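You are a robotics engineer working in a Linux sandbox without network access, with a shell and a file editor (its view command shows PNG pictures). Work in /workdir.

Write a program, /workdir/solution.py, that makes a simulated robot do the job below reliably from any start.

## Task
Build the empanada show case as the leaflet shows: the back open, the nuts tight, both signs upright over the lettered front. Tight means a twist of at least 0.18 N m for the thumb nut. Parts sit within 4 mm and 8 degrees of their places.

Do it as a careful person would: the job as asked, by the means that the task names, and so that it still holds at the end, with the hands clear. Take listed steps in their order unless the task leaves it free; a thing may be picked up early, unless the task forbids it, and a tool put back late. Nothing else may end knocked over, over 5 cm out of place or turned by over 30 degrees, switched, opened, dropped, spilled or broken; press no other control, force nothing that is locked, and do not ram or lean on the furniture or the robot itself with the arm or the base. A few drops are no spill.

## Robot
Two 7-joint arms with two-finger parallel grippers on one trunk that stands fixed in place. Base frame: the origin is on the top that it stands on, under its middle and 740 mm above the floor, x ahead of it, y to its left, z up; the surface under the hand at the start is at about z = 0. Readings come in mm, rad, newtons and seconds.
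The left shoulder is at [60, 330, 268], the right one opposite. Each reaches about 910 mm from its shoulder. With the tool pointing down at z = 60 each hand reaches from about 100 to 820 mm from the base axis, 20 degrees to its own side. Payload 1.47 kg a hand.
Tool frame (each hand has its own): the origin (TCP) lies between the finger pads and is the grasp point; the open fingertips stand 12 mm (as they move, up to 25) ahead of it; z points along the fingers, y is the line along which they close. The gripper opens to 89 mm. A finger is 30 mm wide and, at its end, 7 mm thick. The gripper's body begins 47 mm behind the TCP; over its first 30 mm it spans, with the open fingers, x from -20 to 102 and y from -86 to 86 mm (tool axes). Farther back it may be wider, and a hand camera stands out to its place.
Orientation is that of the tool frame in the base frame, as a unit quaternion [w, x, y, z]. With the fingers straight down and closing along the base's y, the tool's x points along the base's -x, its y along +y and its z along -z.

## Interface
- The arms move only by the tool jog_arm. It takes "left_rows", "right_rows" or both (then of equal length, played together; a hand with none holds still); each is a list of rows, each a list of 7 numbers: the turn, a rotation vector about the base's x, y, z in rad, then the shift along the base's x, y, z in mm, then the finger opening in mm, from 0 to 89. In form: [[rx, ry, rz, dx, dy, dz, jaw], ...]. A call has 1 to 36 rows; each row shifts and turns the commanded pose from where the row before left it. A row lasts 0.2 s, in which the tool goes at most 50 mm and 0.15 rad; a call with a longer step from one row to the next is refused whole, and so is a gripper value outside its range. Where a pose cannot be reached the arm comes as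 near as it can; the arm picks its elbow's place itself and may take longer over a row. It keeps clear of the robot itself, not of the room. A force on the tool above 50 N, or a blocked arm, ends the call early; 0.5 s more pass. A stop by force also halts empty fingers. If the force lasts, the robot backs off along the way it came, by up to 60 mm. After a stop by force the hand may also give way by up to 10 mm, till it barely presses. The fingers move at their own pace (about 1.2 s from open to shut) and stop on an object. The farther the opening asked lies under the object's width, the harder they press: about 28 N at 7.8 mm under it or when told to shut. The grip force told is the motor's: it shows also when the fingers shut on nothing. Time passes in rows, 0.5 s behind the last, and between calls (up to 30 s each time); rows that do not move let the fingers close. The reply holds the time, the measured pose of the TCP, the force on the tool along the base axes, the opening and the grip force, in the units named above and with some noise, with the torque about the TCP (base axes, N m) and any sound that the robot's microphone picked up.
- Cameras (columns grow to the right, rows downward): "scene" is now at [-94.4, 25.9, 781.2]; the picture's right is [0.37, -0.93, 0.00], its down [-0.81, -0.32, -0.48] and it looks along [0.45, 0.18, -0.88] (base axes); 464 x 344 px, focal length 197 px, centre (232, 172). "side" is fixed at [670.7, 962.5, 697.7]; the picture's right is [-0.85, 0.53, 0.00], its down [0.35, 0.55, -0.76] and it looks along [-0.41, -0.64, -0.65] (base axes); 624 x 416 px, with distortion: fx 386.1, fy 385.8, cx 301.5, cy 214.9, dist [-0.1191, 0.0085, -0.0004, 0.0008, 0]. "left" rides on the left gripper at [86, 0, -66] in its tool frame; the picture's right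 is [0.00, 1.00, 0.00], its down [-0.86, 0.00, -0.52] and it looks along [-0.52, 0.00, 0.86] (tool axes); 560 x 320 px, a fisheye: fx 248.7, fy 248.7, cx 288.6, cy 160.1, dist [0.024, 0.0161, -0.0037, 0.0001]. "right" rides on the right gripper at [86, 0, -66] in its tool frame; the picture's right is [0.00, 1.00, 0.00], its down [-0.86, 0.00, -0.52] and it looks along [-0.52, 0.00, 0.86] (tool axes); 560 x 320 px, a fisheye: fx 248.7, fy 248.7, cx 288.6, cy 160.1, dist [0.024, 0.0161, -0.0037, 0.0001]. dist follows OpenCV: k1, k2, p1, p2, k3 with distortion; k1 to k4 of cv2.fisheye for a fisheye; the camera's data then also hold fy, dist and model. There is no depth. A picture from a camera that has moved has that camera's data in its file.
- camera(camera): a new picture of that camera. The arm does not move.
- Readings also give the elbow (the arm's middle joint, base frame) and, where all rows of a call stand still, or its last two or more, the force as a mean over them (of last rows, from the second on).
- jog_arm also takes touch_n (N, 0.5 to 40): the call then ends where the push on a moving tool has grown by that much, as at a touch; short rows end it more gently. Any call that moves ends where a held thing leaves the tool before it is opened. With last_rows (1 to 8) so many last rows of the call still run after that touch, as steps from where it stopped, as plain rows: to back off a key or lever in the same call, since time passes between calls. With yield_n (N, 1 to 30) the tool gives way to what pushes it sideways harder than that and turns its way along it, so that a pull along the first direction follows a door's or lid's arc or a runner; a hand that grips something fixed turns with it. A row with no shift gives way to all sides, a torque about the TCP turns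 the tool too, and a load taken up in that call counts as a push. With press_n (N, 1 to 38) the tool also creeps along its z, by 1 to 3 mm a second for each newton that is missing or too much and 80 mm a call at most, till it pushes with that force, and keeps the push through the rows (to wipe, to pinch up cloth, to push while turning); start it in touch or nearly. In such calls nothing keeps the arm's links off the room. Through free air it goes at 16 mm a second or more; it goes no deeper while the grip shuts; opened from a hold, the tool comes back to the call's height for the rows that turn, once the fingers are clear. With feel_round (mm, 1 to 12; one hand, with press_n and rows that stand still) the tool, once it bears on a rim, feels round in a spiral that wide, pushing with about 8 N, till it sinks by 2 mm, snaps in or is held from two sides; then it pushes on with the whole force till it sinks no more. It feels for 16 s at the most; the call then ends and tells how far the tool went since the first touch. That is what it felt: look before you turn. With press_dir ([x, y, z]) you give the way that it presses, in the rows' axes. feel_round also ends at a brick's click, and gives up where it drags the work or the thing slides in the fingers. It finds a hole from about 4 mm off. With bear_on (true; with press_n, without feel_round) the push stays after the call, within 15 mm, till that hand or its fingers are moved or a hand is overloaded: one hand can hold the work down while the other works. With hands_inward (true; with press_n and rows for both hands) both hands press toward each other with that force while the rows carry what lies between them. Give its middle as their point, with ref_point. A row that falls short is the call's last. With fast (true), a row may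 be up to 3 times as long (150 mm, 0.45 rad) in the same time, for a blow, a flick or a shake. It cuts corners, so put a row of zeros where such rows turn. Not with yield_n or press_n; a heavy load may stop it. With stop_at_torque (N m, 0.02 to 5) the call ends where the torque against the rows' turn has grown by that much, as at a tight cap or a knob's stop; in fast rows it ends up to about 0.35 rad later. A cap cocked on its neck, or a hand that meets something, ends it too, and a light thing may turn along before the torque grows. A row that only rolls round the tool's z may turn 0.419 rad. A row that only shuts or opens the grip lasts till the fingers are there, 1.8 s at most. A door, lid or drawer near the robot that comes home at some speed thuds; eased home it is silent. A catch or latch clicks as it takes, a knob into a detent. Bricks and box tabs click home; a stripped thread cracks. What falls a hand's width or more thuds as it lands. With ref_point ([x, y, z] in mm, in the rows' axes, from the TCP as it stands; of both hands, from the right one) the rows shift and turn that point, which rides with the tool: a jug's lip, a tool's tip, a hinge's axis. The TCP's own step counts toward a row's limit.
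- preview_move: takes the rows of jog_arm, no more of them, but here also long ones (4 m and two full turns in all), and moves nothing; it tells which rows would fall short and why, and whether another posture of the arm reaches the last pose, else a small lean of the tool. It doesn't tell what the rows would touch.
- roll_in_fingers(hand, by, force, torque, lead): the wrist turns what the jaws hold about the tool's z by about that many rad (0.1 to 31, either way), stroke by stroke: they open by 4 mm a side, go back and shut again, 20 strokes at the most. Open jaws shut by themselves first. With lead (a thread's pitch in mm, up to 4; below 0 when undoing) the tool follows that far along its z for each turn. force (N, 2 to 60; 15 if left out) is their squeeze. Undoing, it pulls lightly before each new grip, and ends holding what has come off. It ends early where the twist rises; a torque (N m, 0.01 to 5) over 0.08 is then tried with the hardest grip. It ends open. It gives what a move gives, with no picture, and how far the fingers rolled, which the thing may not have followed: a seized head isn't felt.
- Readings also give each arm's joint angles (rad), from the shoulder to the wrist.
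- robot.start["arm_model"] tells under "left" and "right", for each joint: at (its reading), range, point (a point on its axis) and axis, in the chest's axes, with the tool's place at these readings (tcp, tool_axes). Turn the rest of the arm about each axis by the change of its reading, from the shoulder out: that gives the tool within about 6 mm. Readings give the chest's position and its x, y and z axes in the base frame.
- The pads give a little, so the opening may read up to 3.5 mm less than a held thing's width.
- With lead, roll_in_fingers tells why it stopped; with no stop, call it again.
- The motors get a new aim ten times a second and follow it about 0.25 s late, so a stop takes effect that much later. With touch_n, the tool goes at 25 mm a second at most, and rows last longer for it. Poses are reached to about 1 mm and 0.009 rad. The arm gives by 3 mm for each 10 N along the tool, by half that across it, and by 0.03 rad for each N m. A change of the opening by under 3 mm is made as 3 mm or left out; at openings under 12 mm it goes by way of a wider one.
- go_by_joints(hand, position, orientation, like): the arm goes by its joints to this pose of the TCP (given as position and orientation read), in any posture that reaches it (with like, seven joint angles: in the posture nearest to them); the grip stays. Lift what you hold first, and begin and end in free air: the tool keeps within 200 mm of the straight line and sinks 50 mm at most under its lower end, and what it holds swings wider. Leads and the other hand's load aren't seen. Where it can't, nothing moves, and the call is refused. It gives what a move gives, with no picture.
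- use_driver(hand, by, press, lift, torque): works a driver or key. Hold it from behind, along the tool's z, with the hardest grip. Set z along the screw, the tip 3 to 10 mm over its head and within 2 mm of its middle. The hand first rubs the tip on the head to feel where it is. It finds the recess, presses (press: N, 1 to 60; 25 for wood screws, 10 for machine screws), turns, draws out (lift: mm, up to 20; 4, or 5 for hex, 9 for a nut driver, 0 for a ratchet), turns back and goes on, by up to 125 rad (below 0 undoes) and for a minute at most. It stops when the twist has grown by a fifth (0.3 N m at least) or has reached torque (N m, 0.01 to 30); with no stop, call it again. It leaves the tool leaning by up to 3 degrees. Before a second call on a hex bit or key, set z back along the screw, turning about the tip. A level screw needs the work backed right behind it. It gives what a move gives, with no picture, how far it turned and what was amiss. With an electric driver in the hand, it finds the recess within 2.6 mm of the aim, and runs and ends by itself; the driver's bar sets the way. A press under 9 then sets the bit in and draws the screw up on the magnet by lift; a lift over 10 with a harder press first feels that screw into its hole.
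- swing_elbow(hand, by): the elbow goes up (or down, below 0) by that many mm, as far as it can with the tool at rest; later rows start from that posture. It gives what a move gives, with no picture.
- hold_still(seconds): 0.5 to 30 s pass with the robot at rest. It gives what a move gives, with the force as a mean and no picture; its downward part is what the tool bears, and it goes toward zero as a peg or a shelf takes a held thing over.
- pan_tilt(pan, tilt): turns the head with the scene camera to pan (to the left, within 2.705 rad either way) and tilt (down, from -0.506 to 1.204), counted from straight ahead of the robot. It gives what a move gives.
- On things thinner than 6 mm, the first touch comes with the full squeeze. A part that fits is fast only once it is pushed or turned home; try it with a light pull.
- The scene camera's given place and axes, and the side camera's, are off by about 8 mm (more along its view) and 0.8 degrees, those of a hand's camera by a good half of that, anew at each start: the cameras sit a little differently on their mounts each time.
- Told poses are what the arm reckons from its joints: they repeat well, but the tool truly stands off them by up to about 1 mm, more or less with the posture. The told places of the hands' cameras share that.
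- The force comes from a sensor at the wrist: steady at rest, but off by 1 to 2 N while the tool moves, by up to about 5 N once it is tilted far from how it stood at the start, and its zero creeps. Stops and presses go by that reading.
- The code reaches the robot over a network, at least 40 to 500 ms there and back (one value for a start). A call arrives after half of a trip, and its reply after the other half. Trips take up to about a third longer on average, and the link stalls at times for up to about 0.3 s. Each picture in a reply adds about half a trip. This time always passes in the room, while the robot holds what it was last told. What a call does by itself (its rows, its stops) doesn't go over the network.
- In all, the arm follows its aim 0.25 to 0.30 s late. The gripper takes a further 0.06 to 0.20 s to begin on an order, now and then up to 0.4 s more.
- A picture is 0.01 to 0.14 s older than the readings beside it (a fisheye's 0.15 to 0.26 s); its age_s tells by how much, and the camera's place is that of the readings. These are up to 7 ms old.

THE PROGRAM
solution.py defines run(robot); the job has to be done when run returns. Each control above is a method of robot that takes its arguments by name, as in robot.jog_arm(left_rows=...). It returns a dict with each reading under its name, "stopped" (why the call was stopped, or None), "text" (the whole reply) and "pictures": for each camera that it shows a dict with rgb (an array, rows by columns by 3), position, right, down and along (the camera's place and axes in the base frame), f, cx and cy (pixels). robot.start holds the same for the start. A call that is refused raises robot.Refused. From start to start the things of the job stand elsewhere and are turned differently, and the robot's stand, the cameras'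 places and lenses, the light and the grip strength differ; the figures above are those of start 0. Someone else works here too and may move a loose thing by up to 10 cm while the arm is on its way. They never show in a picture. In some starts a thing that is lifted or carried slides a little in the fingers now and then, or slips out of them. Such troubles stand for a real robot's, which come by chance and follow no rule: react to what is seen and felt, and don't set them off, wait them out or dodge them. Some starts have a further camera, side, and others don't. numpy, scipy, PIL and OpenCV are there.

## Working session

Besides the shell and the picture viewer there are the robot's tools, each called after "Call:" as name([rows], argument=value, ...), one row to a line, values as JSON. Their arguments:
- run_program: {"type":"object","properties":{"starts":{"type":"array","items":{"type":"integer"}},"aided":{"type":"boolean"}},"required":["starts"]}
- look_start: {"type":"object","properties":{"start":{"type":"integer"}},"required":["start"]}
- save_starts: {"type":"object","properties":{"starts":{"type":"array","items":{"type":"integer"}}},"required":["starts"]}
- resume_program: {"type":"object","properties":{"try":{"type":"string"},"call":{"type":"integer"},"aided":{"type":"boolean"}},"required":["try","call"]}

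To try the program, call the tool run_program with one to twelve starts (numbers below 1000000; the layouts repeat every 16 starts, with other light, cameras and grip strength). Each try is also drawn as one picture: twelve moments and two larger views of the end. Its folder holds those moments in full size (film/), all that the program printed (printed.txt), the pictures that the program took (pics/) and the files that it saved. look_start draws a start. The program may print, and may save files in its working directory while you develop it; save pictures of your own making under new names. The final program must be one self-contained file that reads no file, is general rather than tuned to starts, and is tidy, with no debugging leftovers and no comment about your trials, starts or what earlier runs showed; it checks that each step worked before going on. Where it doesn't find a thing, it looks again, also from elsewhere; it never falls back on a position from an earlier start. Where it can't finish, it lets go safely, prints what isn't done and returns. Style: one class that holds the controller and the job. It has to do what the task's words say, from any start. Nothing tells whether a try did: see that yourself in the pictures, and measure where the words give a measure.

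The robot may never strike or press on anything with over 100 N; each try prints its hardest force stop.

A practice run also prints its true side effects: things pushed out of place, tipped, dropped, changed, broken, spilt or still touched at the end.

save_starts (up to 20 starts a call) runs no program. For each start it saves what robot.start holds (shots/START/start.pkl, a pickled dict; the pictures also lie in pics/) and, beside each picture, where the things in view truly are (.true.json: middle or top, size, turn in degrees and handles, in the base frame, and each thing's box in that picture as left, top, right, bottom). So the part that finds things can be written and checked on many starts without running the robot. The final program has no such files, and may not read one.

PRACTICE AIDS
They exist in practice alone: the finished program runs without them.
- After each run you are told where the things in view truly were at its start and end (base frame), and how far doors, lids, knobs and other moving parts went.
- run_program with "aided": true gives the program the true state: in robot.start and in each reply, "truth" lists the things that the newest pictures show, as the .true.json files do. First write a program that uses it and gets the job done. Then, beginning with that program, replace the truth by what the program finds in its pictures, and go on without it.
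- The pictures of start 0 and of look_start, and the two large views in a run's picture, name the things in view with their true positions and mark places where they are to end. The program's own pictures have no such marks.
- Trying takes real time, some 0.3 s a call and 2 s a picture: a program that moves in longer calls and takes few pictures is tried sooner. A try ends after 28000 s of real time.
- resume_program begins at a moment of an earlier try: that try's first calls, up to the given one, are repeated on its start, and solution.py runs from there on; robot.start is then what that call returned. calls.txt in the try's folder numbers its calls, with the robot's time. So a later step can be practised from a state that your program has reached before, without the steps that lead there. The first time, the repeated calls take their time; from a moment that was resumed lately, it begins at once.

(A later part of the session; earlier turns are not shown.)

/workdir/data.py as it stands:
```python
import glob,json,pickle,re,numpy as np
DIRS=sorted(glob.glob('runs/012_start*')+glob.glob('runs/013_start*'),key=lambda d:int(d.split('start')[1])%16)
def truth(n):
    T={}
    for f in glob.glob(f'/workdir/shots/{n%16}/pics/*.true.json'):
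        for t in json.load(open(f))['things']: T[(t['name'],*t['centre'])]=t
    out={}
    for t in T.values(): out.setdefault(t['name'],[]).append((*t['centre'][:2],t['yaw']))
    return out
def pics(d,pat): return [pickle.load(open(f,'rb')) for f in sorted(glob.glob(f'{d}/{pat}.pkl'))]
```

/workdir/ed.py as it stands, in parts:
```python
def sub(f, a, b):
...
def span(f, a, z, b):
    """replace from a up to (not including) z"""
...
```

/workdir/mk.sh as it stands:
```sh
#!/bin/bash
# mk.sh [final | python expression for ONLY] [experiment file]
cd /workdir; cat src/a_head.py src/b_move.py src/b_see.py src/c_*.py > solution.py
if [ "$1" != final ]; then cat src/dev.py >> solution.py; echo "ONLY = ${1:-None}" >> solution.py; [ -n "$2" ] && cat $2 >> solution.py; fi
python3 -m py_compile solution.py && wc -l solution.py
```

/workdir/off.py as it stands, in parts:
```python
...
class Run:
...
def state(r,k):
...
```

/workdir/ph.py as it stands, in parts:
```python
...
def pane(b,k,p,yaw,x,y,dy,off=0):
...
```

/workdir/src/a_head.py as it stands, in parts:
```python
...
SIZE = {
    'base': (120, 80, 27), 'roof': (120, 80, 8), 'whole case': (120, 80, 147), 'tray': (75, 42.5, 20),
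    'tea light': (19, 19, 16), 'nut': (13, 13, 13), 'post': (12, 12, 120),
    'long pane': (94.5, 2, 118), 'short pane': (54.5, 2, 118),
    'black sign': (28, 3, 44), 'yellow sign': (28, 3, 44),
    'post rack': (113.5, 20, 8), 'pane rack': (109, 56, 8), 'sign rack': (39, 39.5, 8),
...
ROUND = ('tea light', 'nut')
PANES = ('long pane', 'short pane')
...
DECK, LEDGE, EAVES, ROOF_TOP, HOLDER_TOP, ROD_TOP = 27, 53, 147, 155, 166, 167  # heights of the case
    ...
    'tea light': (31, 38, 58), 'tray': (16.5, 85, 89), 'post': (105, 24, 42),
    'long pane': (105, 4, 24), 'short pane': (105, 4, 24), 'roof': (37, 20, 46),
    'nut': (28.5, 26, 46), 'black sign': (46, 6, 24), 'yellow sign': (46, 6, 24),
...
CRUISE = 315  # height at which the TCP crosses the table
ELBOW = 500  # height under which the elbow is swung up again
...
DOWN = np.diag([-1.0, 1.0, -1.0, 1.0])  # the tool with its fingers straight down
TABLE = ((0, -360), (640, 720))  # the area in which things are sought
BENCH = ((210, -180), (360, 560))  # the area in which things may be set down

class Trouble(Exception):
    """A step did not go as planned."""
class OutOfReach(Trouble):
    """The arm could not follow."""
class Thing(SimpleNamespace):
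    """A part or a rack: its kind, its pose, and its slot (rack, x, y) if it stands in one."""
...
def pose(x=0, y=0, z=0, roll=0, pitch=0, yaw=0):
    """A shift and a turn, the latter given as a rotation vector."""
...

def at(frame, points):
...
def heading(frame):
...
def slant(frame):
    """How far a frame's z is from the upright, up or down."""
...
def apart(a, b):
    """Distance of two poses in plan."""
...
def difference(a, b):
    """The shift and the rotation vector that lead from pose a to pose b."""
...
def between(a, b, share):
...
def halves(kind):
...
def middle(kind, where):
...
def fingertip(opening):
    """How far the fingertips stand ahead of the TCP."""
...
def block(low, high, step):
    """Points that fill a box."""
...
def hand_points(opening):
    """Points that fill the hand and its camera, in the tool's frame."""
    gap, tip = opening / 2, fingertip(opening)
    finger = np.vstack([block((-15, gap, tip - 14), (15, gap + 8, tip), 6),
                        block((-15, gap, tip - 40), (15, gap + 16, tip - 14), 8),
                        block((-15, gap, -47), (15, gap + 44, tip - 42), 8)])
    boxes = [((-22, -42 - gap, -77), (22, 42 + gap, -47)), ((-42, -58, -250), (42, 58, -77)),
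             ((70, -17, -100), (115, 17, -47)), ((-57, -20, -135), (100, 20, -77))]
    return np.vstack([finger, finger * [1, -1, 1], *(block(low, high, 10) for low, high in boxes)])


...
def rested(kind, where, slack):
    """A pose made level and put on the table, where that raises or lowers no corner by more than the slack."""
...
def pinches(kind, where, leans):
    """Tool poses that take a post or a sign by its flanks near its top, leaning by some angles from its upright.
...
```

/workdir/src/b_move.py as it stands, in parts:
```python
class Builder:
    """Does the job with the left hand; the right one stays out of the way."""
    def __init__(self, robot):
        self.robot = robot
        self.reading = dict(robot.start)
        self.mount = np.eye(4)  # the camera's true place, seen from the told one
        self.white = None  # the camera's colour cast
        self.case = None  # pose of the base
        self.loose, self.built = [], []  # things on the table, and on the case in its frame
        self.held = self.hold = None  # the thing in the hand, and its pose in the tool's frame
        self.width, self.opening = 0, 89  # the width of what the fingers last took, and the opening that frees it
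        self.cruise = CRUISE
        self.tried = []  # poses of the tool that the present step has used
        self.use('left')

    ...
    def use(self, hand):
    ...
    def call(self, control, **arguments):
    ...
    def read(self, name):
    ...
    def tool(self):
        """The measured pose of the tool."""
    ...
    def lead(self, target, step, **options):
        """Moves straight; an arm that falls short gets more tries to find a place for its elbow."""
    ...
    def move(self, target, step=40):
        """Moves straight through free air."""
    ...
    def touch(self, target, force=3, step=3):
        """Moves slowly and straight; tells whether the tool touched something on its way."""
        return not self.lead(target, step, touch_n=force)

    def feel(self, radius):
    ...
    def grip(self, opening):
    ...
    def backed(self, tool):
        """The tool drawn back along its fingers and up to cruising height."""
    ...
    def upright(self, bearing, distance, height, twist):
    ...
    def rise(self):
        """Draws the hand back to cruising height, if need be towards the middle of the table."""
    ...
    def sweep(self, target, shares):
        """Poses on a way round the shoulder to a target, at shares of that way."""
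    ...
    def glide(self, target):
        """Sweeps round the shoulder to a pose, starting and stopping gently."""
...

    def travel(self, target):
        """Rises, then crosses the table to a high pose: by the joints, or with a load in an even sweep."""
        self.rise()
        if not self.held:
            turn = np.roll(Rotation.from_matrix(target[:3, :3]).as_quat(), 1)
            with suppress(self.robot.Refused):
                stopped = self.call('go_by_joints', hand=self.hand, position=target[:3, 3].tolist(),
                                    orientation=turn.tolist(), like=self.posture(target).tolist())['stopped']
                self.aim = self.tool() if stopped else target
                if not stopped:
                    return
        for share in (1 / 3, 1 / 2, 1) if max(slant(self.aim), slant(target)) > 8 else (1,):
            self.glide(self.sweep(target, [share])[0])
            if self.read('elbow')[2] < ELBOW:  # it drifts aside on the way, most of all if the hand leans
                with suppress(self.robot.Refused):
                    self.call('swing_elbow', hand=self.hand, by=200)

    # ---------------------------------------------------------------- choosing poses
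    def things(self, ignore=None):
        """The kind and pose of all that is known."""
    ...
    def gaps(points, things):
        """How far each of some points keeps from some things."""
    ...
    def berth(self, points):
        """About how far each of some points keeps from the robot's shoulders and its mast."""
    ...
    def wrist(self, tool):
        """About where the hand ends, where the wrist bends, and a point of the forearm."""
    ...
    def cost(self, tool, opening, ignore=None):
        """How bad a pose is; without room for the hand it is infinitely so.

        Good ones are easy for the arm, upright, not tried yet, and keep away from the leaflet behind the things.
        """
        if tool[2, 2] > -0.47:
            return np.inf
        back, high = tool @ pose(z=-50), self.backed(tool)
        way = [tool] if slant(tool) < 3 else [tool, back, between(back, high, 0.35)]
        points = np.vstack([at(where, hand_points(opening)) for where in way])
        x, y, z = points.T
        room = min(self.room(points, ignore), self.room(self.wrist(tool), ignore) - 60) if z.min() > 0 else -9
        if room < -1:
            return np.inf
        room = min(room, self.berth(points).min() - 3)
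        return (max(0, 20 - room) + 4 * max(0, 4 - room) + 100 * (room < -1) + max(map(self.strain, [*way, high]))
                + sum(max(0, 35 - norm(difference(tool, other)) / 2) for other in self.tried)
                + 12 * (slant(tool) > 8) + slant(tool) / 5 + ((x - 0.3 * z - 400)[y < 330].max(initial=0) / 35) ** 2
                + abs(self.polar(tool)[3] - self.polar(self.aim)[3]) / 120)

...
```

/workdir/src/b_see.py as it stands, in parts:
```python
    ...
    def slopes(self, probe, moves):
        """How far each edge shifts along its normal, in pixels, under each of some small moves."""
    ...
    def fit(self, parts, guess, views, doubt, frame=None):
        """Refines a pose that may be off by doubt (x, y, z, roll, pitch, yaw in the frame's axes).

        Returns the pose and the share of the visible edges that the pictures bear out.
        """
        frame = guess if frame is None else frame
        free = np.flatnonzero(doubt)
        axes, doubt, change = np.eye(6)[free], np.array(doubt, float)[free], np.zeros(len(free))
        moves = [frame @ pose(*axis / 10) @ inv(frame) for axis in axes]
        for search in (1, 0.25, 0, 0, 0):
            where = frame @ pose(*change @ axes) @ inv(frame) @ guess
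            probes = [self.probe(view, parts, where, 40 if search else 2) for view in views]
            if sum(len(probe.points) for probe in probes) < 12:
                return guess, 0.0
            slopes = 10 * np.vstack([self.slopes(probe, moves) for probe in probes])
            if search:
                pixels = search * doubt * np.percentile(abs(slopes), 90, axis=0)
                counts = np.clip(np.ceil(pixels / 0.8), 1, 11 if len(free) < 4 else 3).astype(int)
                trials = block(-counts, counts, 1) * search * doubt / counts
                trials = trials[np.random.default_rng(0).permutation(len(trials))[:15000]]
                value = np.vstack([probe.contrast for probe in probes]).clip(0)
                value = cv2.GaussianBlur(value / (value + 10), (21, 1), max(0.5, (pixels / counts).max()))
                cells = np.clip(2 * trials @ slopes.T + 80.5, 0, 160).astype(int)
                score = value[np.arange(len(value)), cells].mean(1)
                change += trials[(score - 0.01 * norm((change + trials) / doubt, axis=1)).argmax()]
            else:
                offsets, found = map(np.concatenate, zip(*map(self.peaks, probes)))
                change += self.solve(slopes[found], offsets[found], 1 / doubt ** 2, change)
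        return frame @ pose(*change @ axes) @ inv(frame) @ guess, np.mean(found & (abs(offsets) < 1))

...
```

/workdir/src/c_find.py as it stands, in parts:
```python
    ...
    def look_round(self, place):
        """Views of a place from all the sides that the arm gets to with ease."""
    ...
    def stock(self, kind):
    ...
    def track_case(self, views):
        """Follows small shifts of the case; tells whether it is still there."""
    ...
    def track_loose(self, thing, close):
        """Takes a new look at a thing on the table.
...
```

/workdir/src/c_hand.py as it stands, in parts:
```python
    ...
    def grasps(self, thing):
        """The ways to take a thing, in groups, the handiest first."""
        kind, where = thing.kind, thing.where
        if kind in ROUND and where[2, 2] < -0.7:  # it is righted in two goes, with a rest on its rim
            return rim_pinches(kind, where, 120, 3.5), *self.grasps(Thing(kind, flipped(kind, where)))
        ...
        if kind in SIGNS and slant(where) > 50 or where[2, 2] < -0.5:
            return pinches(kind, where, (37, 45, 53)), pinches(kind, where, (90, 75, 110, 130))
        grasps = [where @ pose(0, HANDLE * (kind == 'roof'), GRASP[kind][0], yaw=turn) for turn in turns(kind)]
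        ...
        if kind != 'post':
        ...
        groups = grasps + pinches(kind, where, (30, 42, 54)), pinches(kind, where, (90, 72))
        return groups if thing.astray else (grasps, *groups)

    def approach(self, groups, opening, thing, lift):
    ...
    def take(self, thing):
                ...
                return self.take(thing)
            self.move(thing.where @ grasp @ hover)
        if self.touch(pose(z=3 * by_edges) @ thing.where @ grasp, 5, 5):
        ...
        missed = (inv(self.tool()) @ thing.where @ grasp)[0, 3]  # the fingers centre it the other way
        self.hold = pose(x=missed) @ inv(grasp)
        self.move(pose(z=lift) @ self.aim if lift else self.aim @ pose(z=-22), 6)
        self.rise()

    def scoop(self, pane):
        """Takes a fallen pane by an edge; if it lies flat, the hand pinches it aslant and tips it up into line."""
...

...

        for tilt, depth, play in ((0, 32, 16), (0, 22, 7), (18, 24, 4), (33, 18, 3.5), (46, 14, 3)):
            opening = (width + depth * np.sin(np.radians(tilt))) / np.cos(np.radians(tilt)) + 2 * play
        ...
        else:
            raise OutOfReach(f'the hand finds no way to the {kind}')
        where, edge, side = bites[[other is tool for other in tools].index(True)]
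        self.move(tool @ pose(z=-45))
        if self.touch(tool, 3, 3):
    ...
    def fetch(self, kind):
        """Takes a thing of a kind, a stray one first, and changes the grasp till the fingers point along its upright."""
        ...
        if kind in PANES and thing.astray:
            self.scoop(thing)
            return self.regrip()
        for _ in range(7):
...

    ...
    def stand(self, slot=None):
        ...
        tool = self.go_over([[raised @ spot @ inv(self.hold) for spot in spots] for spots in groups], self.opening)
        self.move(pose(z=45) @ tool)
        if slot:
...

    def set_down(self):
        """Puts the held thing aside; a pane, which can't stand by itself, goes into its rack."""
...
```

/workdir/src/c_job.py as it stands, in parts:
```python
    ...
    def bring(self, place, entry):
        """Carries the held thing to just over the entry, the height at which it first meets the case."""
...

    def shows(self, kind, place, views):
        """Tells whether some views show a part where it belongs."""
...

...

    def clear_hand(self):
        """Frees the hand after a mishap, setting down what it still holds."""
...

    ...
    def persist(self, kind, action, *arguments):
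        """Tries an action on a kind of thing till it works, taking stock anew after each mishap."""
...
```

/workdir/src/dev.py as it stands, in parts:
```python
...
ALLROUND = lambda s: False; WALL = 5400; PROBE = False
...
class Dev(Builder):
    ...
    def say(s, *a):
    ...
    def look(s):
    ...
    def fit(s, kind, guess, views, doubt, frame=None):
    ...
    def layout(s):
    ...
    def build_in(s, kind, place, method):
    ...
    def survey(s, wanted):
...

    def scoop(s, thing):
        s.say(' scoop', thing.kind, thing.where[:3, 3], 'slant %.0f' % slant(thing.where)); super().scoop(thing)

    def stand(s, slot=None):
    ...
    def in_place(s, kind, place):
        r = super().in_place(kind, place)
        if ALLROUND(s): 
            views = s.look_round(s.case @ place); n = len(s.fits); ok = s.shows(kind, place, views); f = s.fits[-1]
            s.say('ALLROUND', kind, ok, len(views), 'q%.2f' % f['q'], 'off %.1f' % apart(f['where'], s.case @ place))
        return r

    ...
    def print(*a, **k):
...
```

```bash
cd /workdir && cat ed.py && cat > e1.py <<'E'
from ed import *
# A: memory
sub('b_see', """                cells = np.clip(2 * trials @ slopes.T + 80.5, 0, 160).astype(int)
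                score = value[np.arange(len(value)), cells].mean(1)
""", """                cells = (np.clip(2 * batch @ slopes.T + 80.5, 0, 160).astype(int) for batch in np.array_split(trials, 20))
                score = np.concatenate([value[np.arange(len(value)), batch].mean(1) for batch in cells])
""")
# B: arrival
sub('b_move', """        return not self.lead(target, step, touch_n=force)
""", """        touched = not self.lead(target, step, touch_n=force)
        if not touched and norm(difference(target, self.tool())[:3]) > 8:
            self.aim = self.tool()
            raise OutOfReach('the arm stopped short')
        return touched
""")
# C: elbow
sub('b_move', """            self.glide(self.sweep(target, [share])[0])
            if self.read('elbow')[2] < ELBOW:  # it drifts aside on the way, most of all if the hand leans
                with suppress(self.robot.Refused):
                    self.call('swing_elbow', hand=self.hand, by=200)
""", """            self.glide(self.sweep(target, [share])[0])
            self.lift_elbow()
""")
sub('b_move', """    def travel(self, target):""", """    def lift_elbow(self):
        \"\"\"Swings the elbow up again; it drifts aside in long moves, most of all if the hand leans.\"\"\"
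        if self.read('elbow')[2] < ELBOW:
            with suppress(self.robot.Refused):
                self.call('swing_elbow', hand=self.hand, by=200)

    def descend(self, target):
        \"\"\"Moves straight down through free air, with a leaning hand in stages.\"\"\"
        for share in (1 / 3, 1 / 2, 0.85) if slant(target) > 8 and self.aim[2, 3] > target[2, 3] + 100 else ():
            self.move(between(self.aim, target, share))
            self.lift_elbow()
        self.move(target)

    def travel(self, target):""")
sub('c_hand', "            self.move(thing.where @ grasp @ hover)", "            self.descend(thing.where @ grasp @ hover)")
sub('c_hand', "        self.move(tool @ pose(z=-45))", "        self.descend(tool @ pose(z=-45))")
sub('c_hand', "        self.move(pose(z=45) @ tool)", "        self.descend(pose(z=45) @ tool)")
# D: signs
sub('a_head', "((70, -17, -100), (115, 17, -47))", "((70, -17, -100), (108, 17, -52))")
sub('c_hand', "pinches(kind, where, (37, 45, 53))", "pinches(kind, where, (37, 45))")
# H
span('c_job', "    def shows(self", "    def clear_hand", '''    def shows(self, kind, place, view, share):
        """Tells whether a view bears out a share of the edges of a part where it belongs."""
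        self.track_case([view])
        where, quality = self.fit(kind, self.case @ place, [view], (3, 3, 0, 0, 0, 0 if kind in ROUND else 2))
        return quality > share and apart(where, self.case @ place) < 4

    def in_place(self, kind, place):
        """Checks in a picture, and if in doubt from all round, that a part is where it belongs."""
        if kind in PANES:  # glass shows only from the side
            over = pose(z=CRUISE - DECK) @ self.case @ place
            with suppress(OutOfReach):
                self.go_over([[over @ pose(yaw=turn) @ pose(x=-70) @ DOWN for turn in (90, -90)]], self.jaw)
        return (self.shows(kind, place, self.look(), 0.45)
                or sum(self.shows(kind, place, view, 0.6) for view in self.look_round(self.case @ place)) > 1)

''')
sub('dev', """        if ALLROUND(s): 
            views = s.look_round(s.case @ place); n = len(s.fits); ok = s.shows(kind, place, views); f = s.fits[-1]
            s.say('ALLROUND', kind, ok, len(views), 'q%.2f' % f['q'], 'off %.1f' % apart(f['where'], s.case @ place))
""", "")
# F: flat panes
sub('a_head', """        self.cruise = CRUISE
        self.tried""", """        self.cruise = CRUISE
        self.brink = -np.inf  # x of the table's near edge, once it has been felt
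        self.tried""")
sub('a_head', """BENCH = (""", """BEYOND = (-200, 600)  # a spot off the table, behind the robot's left shoulder
BENCH = (""")
sub('b_move', """        room = min(self.room(points, ignore), self.room(self.wrist(tool), ignore) - 60) if z.min() > 0 else -9
        if room < -1:
""", """        if ((z < 0) & (x > self.brink - 3)).any():
            return np.inf
        room = min(self.room(points, ignore), self.room(self.wrist(tool), ignore) - 60)
        if room < -1:
""")
sub('c_hand', """    def scoop(self, pane):""", '''    def feel_brink(self):
        """Finds the table's near edge by coming at it from outside with the fingertips under its top."""
        beyond = pose(*BEYOND, 15) @ DOWN
        self.grip(0)
        self.travel(self.backed(beyond))
        self.move(pose(z=35) @ beyond)
        if self.touch(beyond) or not self.touch(pose(x=170) @ beyond, 3, 4):
            raise Trouble("the table's edge is not where it was sought")
        self.brink = self.tool()[0, 3] + 15
        self.move(pose(x=-10) @ self.aim)

    def drag(self, pane):
        """Presses on a pane that lies flat on the table and slides it till it juts out over the near edge."""
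        if self.brink == -np.inf:
            self.feel_brink()
        half, thickness, depth = halves(pane.kind)
        start = pose(*middle(pane.kind, pane.where)[:3, 3], yaw=heading(pane.where))
        plate, shares = block((-half, -depth, 0), (half, depth, 0), 15), np.linspace(0, 1, 16)[1:]
        ends = [pose(self.brink + depth - 32, y, thickness, yaw=turn) for y in (540, 620) for turn in (90, -90)]
        corners = [pose(x, y, thickness, yaw=heading(start) + turn) for turn in (0, 40, -40)
                   for x, y in block((0, 440), (max(0, start[0, 3]) + 20, TABLE[1][1]), 45)]

        def rubs(route):
            points = np.vstack([at(where, plate) for where in route])
            close = (self.gaps(points, self.things(pane)) < 1) | (self.berth(points) < 10)
            return close.sum() + sum(map(apart, [start, *route], route)) / 100

        route = min(([between(a, b, share) for a, b in ((start, corner), (corner, end)) for share in shares]
                     for corner in corners for end in ends), key=rubs)
        grasps = [pose(z=thickness + fingertip(50) + 1, yaw=turn) @ DOWN for turn in range(0, 360, 20)]
        grasp = min(grasps, key=lambda grasp: max(self.cost(where @ grasp, 50, pane) for where in [start, *route[1::2]]))
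        self.approach([[start @ grasp]], 50, pane, 0)
        self.move(pose(z=30) @ start @ grasp)
        self.touch(pose(z=-8) @ start @ grasp)
        self.follow([where @ grasp for where in route], press_n=6)
        pane.where = pose(z=-pane.where[2, 3] + thickness) @ route[-1] @ inv(start) @ pane.where
        self.rise()
        self.track_loose(pane, False)

    def scoop(self, pane):''')
sub('c_hand', "(33, 18, 3.5), (46, 14, 3)):", "(33, 18, 3.5), (46, 14, 3), (56, 10, 2)):")
sub('c_hand', """            self.scoop(thing)
""", """            if middle(kind, thing.where)[2, 3] < 5 and middle(kind, thing.where)[0, 3] > self.brink + 35:
                self.drag(thing)
            self.scoop(thing)
""")
E
python3 e1.py && cat > t11.py <<'E'
from off import *
class Stop(Exception): pass
def setup(d,k):
    r=Run(d); kind,V,area=state(r,k); s=r.s
    f=max((f for f in r.fits if f['doubt'] is None and f['views']==[v.index for v in V]),key=lambda f:f['q'])
    t=Thing(kind,rested(kind,f['where'],4)); s.loose.append(t)
    def go_over(groups,opening,ignore=None,lift=0):
        rated=sorted(((s.cost(t,opening,ignore)+55*k,i,t) for k,g in enumerate(groups) for i,t in enumerate(g)),key=lambda p:p[:2]); rated=[p for p in rated if p[0]<np.inf]
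        print('  go_over',len(rated),'of',sum(map(len,groups)),'opening %.0f'%opening,*(['cost %.0f'%rated[0][0],rated[0][2][:3,3],'slant %.0f'%slant(rated[0][2])] if rated else []))
        if not rated: raise OutOfReach('x')
        return rated[0][2]
    s.go_over=go_over
    def follow(path,jaws=None,**o):
        s.aim=path[-1]
        if 'press_n' in o: print('  route',*[p[:2,3].round() for p in path[::5]],path[-1][:3,3])
        return True
    s.follow=follow; s.tool=lambda: s.aim; s.track_loose=lambda *a: None; s.gripping=lambda: True; s.lift_elbow=lambda: None
    return s,t
if __name__=='__main__':
    s,t=setup('038_start125',-1); print(t.where); s.brink=-95; t0=time.time(); s.drag(t); print(time.time()-t0); s.scoop(t)
    s,t=setup('038_start128',-1); print(t.where)
    with suppress(Trouble): s.scoop(t)
    s,t=setup('038_start124',-1); print(t.where)
    with suppress(Trouble): s.scoop(t)
E
python3 t11.py
```

```text
def sub(f, a, b):
    s = open('/workdir/src/'+f+'.py').read(); assert s.count(a) == 1, (f, a, s.count(a)); open('/workdir/src/'+f+'.py', 'w').write(s.replace(a, b))
def span(f, a, z, b):
    """replace from a up to (not including) z"""
    s = open('/workdir/src/'+f+'.py').read(); assert s.count(a) == 1, (f, a, s.count(a)); i = s.index(a); j = s.index(z, i + 1) if z else len(s)
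    open('/workdir/src/'+f+'.py', 'w').write(s[:i] + b + s[j:])Traceback (most recent call last):
  File "/workdir/e1.py", line 66, in <module>
    sub('a_head', """        self.cruise = CRUISE
    ~~~^^^^^^^^^^^^^^^^^^^^^^^^^^^^^^^^^^^^^^^^^^
            self.tried""", """        self.cruise = CRUISE
            ^^^^^^^^^^^^^^^^^^^^^^^^^^^^^^^^^^^^^^^^^^^^^^
            self.brink = -np.inf  # x of the table's near edge, once it has been felt
            ^^^^^^^^^^^^^^^^^^^^^^^^^^^^^^^^^^^^^^^^^^^^^^^^^^^^^^^^^^^^^^^^^^^^^^^^^
            self.tried""")
            ^^^^^^^^^^^^^^
  File "/workdir/ed.py", line 2, in sub
    s = open('/workdir/src/'+f+'.py').read(); assert s.count(a) == 1, (f, a, s.count(a)); open('/workdir/src/'+f+'.py', 'w').write(s.replace(a, b))
                                                     ^^^^^^^^^^^^^^^
AssertionError: ('a_head', '        self.cruise = CRUISE\n        self.tried', 0)
python3.13: can't open file '/workdir/t11.py': [Errno 2] No such file or directory
```

```bash
cd /workdir && python3 - <<'E'
s=open('e1.py').read(); i=s.index('# F: flat panes'); s='from ed import *\n'+s[i:]
s=s.replace("""sub('a_head', \"\"\"        self.cruise = CRUISE""","""sub('b_move', \"\"\"        self.cruise = CRUISE""").replace('corners = [pose','bends = [pose').replace('((start, corner), (corner, end))','((start, bend), (bend, end))').replace('for corner in corners','for bend in bends').replace("                   for x, y in block((0, 440)","                 for x, y in block((0, 440)")
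open('e2.py','w').write(s)
E
python3 e2.py && cat > t11.py <<'E'
from off import *
class Stop(Exception): pass
def setup(d,k):
    r=Run(d); kind,V,area=state(r,k); s=r.s
    f=max((f for f in r.fits if f['doubt'] is None and f['views']==[v.index for v in V]),key=lambda f:f['q'])
    t=Thing(kind,rested(kind,f['where'],4)); s.loose.append(t)
    def go_over(groups,opening,ignore=None,lift=0):
        rated=sorted(((s.cost(t,opening,ignore)+55*k,i,t) for k,g in enumerate(groups) for i,t in enumerate(g)),key=lambda p:p[:2]); rated=[p for p in rated if p[0]<np.inf]
        print('  go_over',len(rated),'of',sum(map(len,groups)),'opening %.0f'%opening,*(['cost %.0f'%rated[0][0],rated[0][2][:3,3],'slant %.0f'%slant(rated[0][2])] if rated else []))
        if not rated: raise OutOfReach('x')
        return rated[0][2]
    s.go_over=go_over
    def follow(path,jaws=None,**o):
        s.aim=path[-1]
        if 'press_n' in o: print('  route',*[p[:2,3].round() for p in path[::5]],path[-1][:3,3])
        return True
    s.follow=follow; s.tool=lambda: s.aim; s.track_loose=lambda *a: None; s.gripping=lambda: True; s.lift_elbow=lambda: None
    return s,t
if __name__=='__main__':
    s,t=setup('038_start125',-1); print(t.where); s.brink=-95; t0=time.time(); s.drag(t); print(time.time()-t0); s.scoop(t)
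    s,t=setup('038_start128',-1); print(t.where, [(k,w[:2,3],heading(w)) for k,w in s.things() if k=='roof'])
    with suppress(Trouble): s.scoop(t)
    s,t=setup('038_start124',-1); print(t.where)
    with suppress(Trouble): s.scoop(t)
E
python3 t11.py
```

```text
[[  1.     0.    -0.04 108.47]
 [  0.04   0.     1.   504.82]
 [  0.    -1.     0.     2.  ]
 [  0.     0.     0.     1.  ]]
  go_over 1 of 1 opening 50 cost 3 [105.93 563.77  27.45] slant 0
  route [104. 564.] [ 97. 562.] [ 90. 561.] [ 74. 559.] [ 23. 552.] [-27. 545.] [-68.   540.    27.45]
9.876514911651611
  go_over 0 of 60 opening 36
  go_over 0 of 60 opening 18
  go_over 0 of 60 opening 20
  go_over 20 of 48 opening 23 cost 23 [-129.69  552.5    10.71] slant 57
[[ -0.98   0.    -0.22 468.22]
 [ -0.22  -0.     0.98 332.  ]
 [  0.     1.     0.    10.07]
 [  0.     0.     0.     1.  ]] [('roof', array([457.17, 511.06]), np.float64(-103.05689627056134))]
  go_over 0 of 27 opening 36
  go_over 0 of 20 opening 18
  go_over 0 of 20 opening 20
  go_over 0 of 12 opening 23
  go_over 0 of 11 opening 26
  go_over 0 of 13 opening 26
[[ -0.64  -0.77   0.03 378.83]
 [  0.16  -0.18  -0.97 291.59]
 [  0.75  -0.62   0.24  70.9 ]
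 [  0.     0.     0.     1.  ]]
  go_over 0 of 19 opening 36
  go_over 0 of 17 opening 18
  go_over 0 of 23 opening 20
  go_over 0 of 13 opening 23
  go_over 0 of 16 opening 26
  go_over 0 of 18 opening 26
```

```bash
cd /workdir && cat > t12.py <<'E'
from t11 import *
s,t=setup('038_start128',-1); print([(k,w[:2,3]) for k,w in s.things() if k=='post'])
def go(groups,opening,ignore=None,lift=0):
    for tool in groups[0]:
        P=at(tool,hand_points(opening)); 
        if opening>25: print('%.1f'%opening,tool[:3,3],tool[:3,2],'zmin %.1f room %.1f wrist %.0f'%(P[:,2].min(),s.room(P,ignore),s.room(s.wrist(tool),ignore)))
    raise OutOfReach
s.go_over=go
with suppress(Trouble): s.scoop(t)
E
python3 t12.py | tail -26
```

```text
36.0 [416.48 339.96  10.07] [0.67 0.74 0.  ] zmin -51.9 room -11.6 wrist 12
36.0 [411.05 364.36  10.07] [0.67 0.74 0.  ] zmin -51.9 room -11.8 wrist 26
26.3 [480.95 332.35  23.02] [-0.15  0.68 -0.72] zmin -9.8 room -12.0 wrist 67
26.3 [480.95 332.35  23.02] [-0.15  0.68 -0.72] zmin -9.8 room -12.0 wrist 67
26.3 [493.15 335.07  23.02] [-0.15  0.68 -0.72] zmin -9.8 room -11.8 wrist 70
26.3 [493.15 335.07  23.02] [-0.15  0.68 -0.72] zmin -9.8 room -9.4 wrist 70
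26.3 [505.35 337.78  23.02] [-0.15  0.68 -0.72] zmin -9.8 room -8.8 wrist 74
26.3 [505.35 337.78  23.02] [-0.15  0.68 -0.72] zmin -9.8 room -8.5 wrist 74
26.3 [496.19 335.93  23.02] [-0.39  0.57 -0.72] zmin -9.8 room -7.4 wrist 88
26.3 [511.08 339.24  23.02] [-0.39  0.57 -0.72] zmin -9.8 room -0.7 wrist 87
26.3 [520.4  357.56  23.02] [-0.64  0.27 -0.72] zmin -9.8 room 6.0 wrist 99
26.3 [467.82 329.61  23.02] [ 0.11  0.69 -0.72] zmin -9.8 room -13.2 wrist 58
26.3 [404.69 357.41  23.02] [ 0.47  0.51 -0.72] zmin -9.8 room -11.7 wrist 56
26.0 [468.7  329.81  26.65] [-0.12  0.55 -0.83] zmin -6.0 room -12.8 wrist 84
26.0 [468.7  329.81  26.65] [-0.12  0.55 -0.83] zmin -6.0 room -12.8 wrist 84
26.0 [480.91 332.53  26.65] [-0.12  0.55 -0.83] zmin -6.0 room -11.7 wrist 83
26.0 [480.91 332.53  26.65] [-0.12  0.55 -0.83] zmin -6.0 room -11.7 wrist 83
26.0 [493.11 335.25  26.65] [-0.12  0.55 -0.83] zmin -6.0 room -10.5 wrist 82
26.0 [493.11 335.25  26.65] [-0.12  0.55 -0.83] zmin -6.0 room -10.5 wrist 82
26.0 [505.31 337.96  26.65] [-0.12  0.55 -0.83] zmin -6.0 room -8.6 wrist 81
26.0 [505.31 337.96  26.65] [-0.12  0.55 -0.83] zmin -6.0 room -11.1 wrist 81
26.0 [496.09 336.08  26.65] [-0.32  0.46 -0.83] zmin -6.0 room -7.2 wrist 92
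26.0 [510.97 339.39  26.65] [-0.32  0.46 -0.83] zmin -6.0 room -6.2 wrist 92
26.0 [520.23 357.63  26.65] [-0.52  0.21 -0.83] zmin -6.0 room 5.0 wrist 99
26.0 [467.85 329.79  26.65] [ 0.09  0.55 -0.83] zmin -6.0 room -12.8 wrist 80
26.0 [404.81 357.54  26.65] [ 0.38  0.41 -0.83] zmin -6.0 room -12.0 wrist 64
```

```bash
cd /workdir && cat > e3.py <<'E'
from ed import *
sub('c_hand', "(33, 18, 3.5), (46, 14, 3), (56, 10, 2)):", "(33, 18, 3.5), (46, 14, 3)):")
sub('c_hand', """            if middle(kind, thing.where)[2, 3] < 5 and middle(kind, thing.where)[0, 3] > self.brink + 35:
                self.drag(thing)
""", "")
sub('c_hand', "    def scoop(self, pane):", "    def scoop(self, pane, dragged=False):")
sub('c_hand', """            raise OutOfReach(f'the hand finds no way to the {kind}')
""", """            if dragged or abs(pane.where[2, 1]) < 0.95:
                raise OutOfReach(f'the hand finds no way to the {kind}')
            self.drag(pane)
            return self.scoop(pane, True)
""")
span('c_hand', "    def drag(self, pane):", "    def scoop(", '''    def route(self, pane, start):
        """The way with the least in it along which a flat pane gets to jut out over the table's near edge."""
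        half, thickness, depth = halves(pane.kind)
        plate = block((-half, -depth, 0), (half, depth, 0), 24)
        bends = [pose(x, y, thickness, yaw=heading(start) + turn) for turn in (0, 40, -40)
                 for x, y in block((0, 480), (max(0, start[0, 3]), TABLE[1][1]), 60)]
        ends = [pose(self.brink + depth - 32, y, thickness, yaw=turn) for y in (540, 620) for turn in (90, -90)]

        def way(stops, count):
            return [between(a, b, (k + 1) / count) for a, b in zip([start, *stops], stops) for k in range(count)]

        def rubs(stops):
            points = np.vstack([at(where, plate) for where in way(stops, 6)])
            close = (self.gaps(points, self.things(pane)) < 3) | (self.berth(points) < 10)
            return close.sum() + sum(map(apart, [start, *stops], stops)) / 100

        return way(min(itertools.product(bends, ends), key=rubs), 18)

    def drag(self, pane):
        """Presses on a pane that lies flat and slides it to the table's edge, where a finger gets under it."""
        if self.brink == -np.inf:
            self.feel_brink()
        centre = middle(pane.kind, pane.where)
        start = pose(*centre[:3, 3], yaw=heading(centre))
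        route = self.route(pane, start)
        grasps = [pose(z=SIZE[pane.kind][1] + fingertip(50) + 1, yaw=turn) @ DOWN for turn in range(0, 360, 20)]
        grasp = min(grasps, key=lambda grasp: max(self.cost(where @ grasp, 50, pane) for where in [start, *route[2::3]]))
        self.approach([[start @ grasp]], 50, pane, 0)
        self.move(pose(z=30) @ start @ grasp)
        self.touch(pose(z=-8) @ start @ grasp)
        self.follow([where @ grasp for where in route], press_n=6)
        pane.where = rested(pane.kind, route[-1] @ inv(start) @ pane.where, 40)
        self.rise()
        self.track_loose(pane, False)

''')
sub('a_head', "'long pane': (105, 4, 24), 'short pane': (105, 4, 24)", "'long pane': (105, 4, 30), 'short pane': (105, 4, 30)")
# E: rolled posts
sub('c_hand', """        return groups if thing.astray else (grasps, *groups)
""", """        if slant(where) > 60:  # if it rests on an edge, level fingers can still roll it on to a face
            level = pose(z=4) @ where @ pose(yaw=np.degrees(np.arctan2(where[2, 1], where[2, 0])))
            groups += pinches(kind, level, (42, 54, 72, 90)),
        return groups if thing.astray else (grasps, *groups)
""")
sub('c_hand', """        self.hold = pose(x=missed) @ inv(grasp)
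""", """        self.hold = pose(x=missed) @ inv(grasp)
        if kind == 'post':  # its faces now lie on the fingers
            self.hold = self.hold @ pose(yaw=(np.degrees(np.arctan2(self.hold[1, 1], self.hold[1, 0])) + 45) % 90 - 45)
""")
sub('dev', """    def scoop(s, thing):
        s.say(' scoop', thing.kind, thing.where[:3, 3], 'slant %.0f' % slant(thing.where)); super().scoop(thing)
""", """    def scoop(s, thing, *a):
        s.say(' scoop', thing.kind, middle(thing.kind, thing.where)[:3, 3], 'normal', thing.where[:3, 1], *a); super().scoop(thing, *a)

    def drag(s, pane):
        s.say(' drag'); super().drag(pane); s.say(' dragged, brink %.0f' % s.brink)
""")
E
python3 e3.py && cat > t12.py <<'E'
from t11 import *
s,t=setup('038_start125',-1); s.brink=-95; t0=time.time(); s.scoop(t); print(time.time()-t0)
s,t=setup('038_start128',-1); s.brink=-95; t0=time.time()
with suppress(Trouble): s.scoop(t)
print(time.time()-t0)
s,t=setup('038_start134',-1); print(t.where)
for g in s.grasps(t):
    with suppress(Trouble): s.go_over([g],42,t)
E
python3 t12.py; grep -E "DROP|PRINT|TILTED" runs/033_start84/log.txt | head -8 | cut -c1-150
```

```text
  go_over 0 of 56 opening 36
  go_over 0 of 52 opening 18
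  go_over 0 of 53 opening 20
  go_over 0 of 42 opening 23
  go_over 0 of 42 opening 26
  go_over 1 of 1 opening 50 cost 3 [105.93 563.77  27.45] slant 0
  route [100. 562.] [ 71. 556.] [ 41. 549.] [ 12. 543.] [-11. 540.] [-30. 540.] [-49. 540.] [-68. 540.] [-68.   540.    27.45]
  go_over 0 of 60 opening 36
  go_over 0 of 60 opening 18
  go_over 0 of 60 opening 20
  go_over 20 of 48 opening 23 cost 23 [-129.69  552.5    10.71] slant 57
4.804470777511597
  go_over 0 of 27 opening 36
  go_over 0 of 20 opening 18
  go_over 0 of 20 opening 20
  go_over 0 of 12 opening 23
  go_over 0 of 11 opening 26
  go_over 1 of 1 opening 50 cost 20 [455.39 389.59  35.52] slant 0
  route [430. 395.] [304. 420.] [177. 445.] [ 51. 470.] [-11. 490.] [-30. 507.] [-49. 523.] [-68. 540.] [-68.   540.    27.45]
  go_over 0 of 60 opening 36
  go_over 0 of 60 opening 18
  go_over 0 of 60 opening 20
  go_over 20 of 48 opening 23 cost 23 [-129.69  552.5    10.71] slant 57
7.484001398086548
[[ 0.37  0.93 -0.06 85.46]
 [-0.05 -0.04 -1.   35.22]
 [-0.93  0.37  0.03 13.59]
 [ 0.    0.    0.    1.  ]]
  go_over 0 of 52 opening 42
  go_over 0 of 32 opening 42
  go_over 11 of 64 opening 42 cost 229 [ 80.14 -55.46  39.74] slant 16
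 100.1 PRINT tray: the tray left the fingers
 183.6 DROP tray [328.8 201.1 315. ]
 186.2 PRINT tray: the tray left the fingers
 253.2 TILTED warming tray [176.0, 179.0, 36.0] case [  -5.5 -214.5   36. ] 159 [0.0, 73.0]
 253.2 TILTED black flavour sign [132.0, 103.0, 30.0] case [  61.5 -271.3   30. ] 7 [8.0, 52.0]
 253.2 TILTED yellow flavour sign [179.0, 113.0, 30.0] case [  60.  -223.2   30. ] 7 [8.0, 52.0]
 285.4 PRINT tray: the hand finds no way to the tray
 291.8 PRINT tray: the hand finds no way to the tray
```

```bash
cd /workdir && python3 - <<'E'
from ed import *
sub('c_hand', """        return way(min(itertools.product(bends, ends), key=rubs), 18)
""", """        stops = min(itertools.product(bends, ends), key=rubs)
        if rubs(stops) > len(plate):
            raise OutOfReach(f"the {pane.kind} has no free way to the table's edge")
        return way(stops, 18)
""")
E
python3 t12.py | grep -v go_over | head -5
cat > x12.py <<'E'
WALL = 2700
def job(s):
    s.use('right'); s.travel(s.upright(-65, 470, CRUISE + 85, 35)); s.use('left')
    steps = list(Builder.steps(s)); n = s.layout(); rng = np.random.default_rng(n + 400)
    early = lambda: int(rng.integers(6, 12))
    def go(k, drop=None):
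        if s.reading['time'] > 1100: return
        s.drop = drop; s.build_in(*steps[k]); s.drop = None
    def back(kind):
        s.fetch(kind); s.set_down()
    if n % 2 == 0:
        s.survey('long pane'); rack = s.stock('pane rack')[0].where; x, y = rack[:2, 3]
        spots = [(x - 130, y + 20), (x + 20, y + 150), (x + 110, y + 30), (x - 90, y + 100)]
        for j, kind in enumerate(('short pane', 'long pane', 'short pane')):
            if s.reading['time'] > 900: break
            s.say('=====', kind)
            try:
                s.persist(kind, s.fetch, kind)
                spot = spots[(n // 2 + j) % 4]; s.travel(pose(*(spot - s.aim[:2, 3])) @ s.aim)
                s.move(pose(z=-110) @ s.aim @ pose(roll=float(rng.uniform(-12, 12))))
                s.drop = 0
                with suppress(Trouble): s.follow([s.aim] * 4)
                s.drop = None; s.clear_hand(); s.survey(kind); s.persist(kind, back, kind); print('OK', kind)
            except Trouble as e:
                print('GAVE UP', e); s.clear_hand(); s.loose = [t for t in s.loose if not (t.kind == kind and t.astray)]
    elif n % 4 == 1:
        for k in (3, 4, 5, 6): go(k, early())
    else:
        s.survey('tray')
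        for d in (8, 11, 15):
            s.say('===== tray', d); s.drop = d
            with suppress(Trouble): s.fetch('tray'); s.bring(pose(z=LEDGE), LEDGE + 9)
            s.drop = None; s.clear_hand(); s.survey('tray')
        go(2); go(15, early()); go(16, early())
Dev.run = job
E
./mk.sh None x12.py
```

```text
  route [100. 562.] [ 71. 556.] [ 41. 549.] [ 12. 543.] [-11. 540.] [-30. 540.] [-49. 540.] [-68. 540.] [-68.   540.    27.45]
5.160189151763916
3.2562458515167236
[[ 0.37  0.93 -0.06 85.46]
 [-0.05 -0.04 -1.   35.22]
1915 solution.py
```

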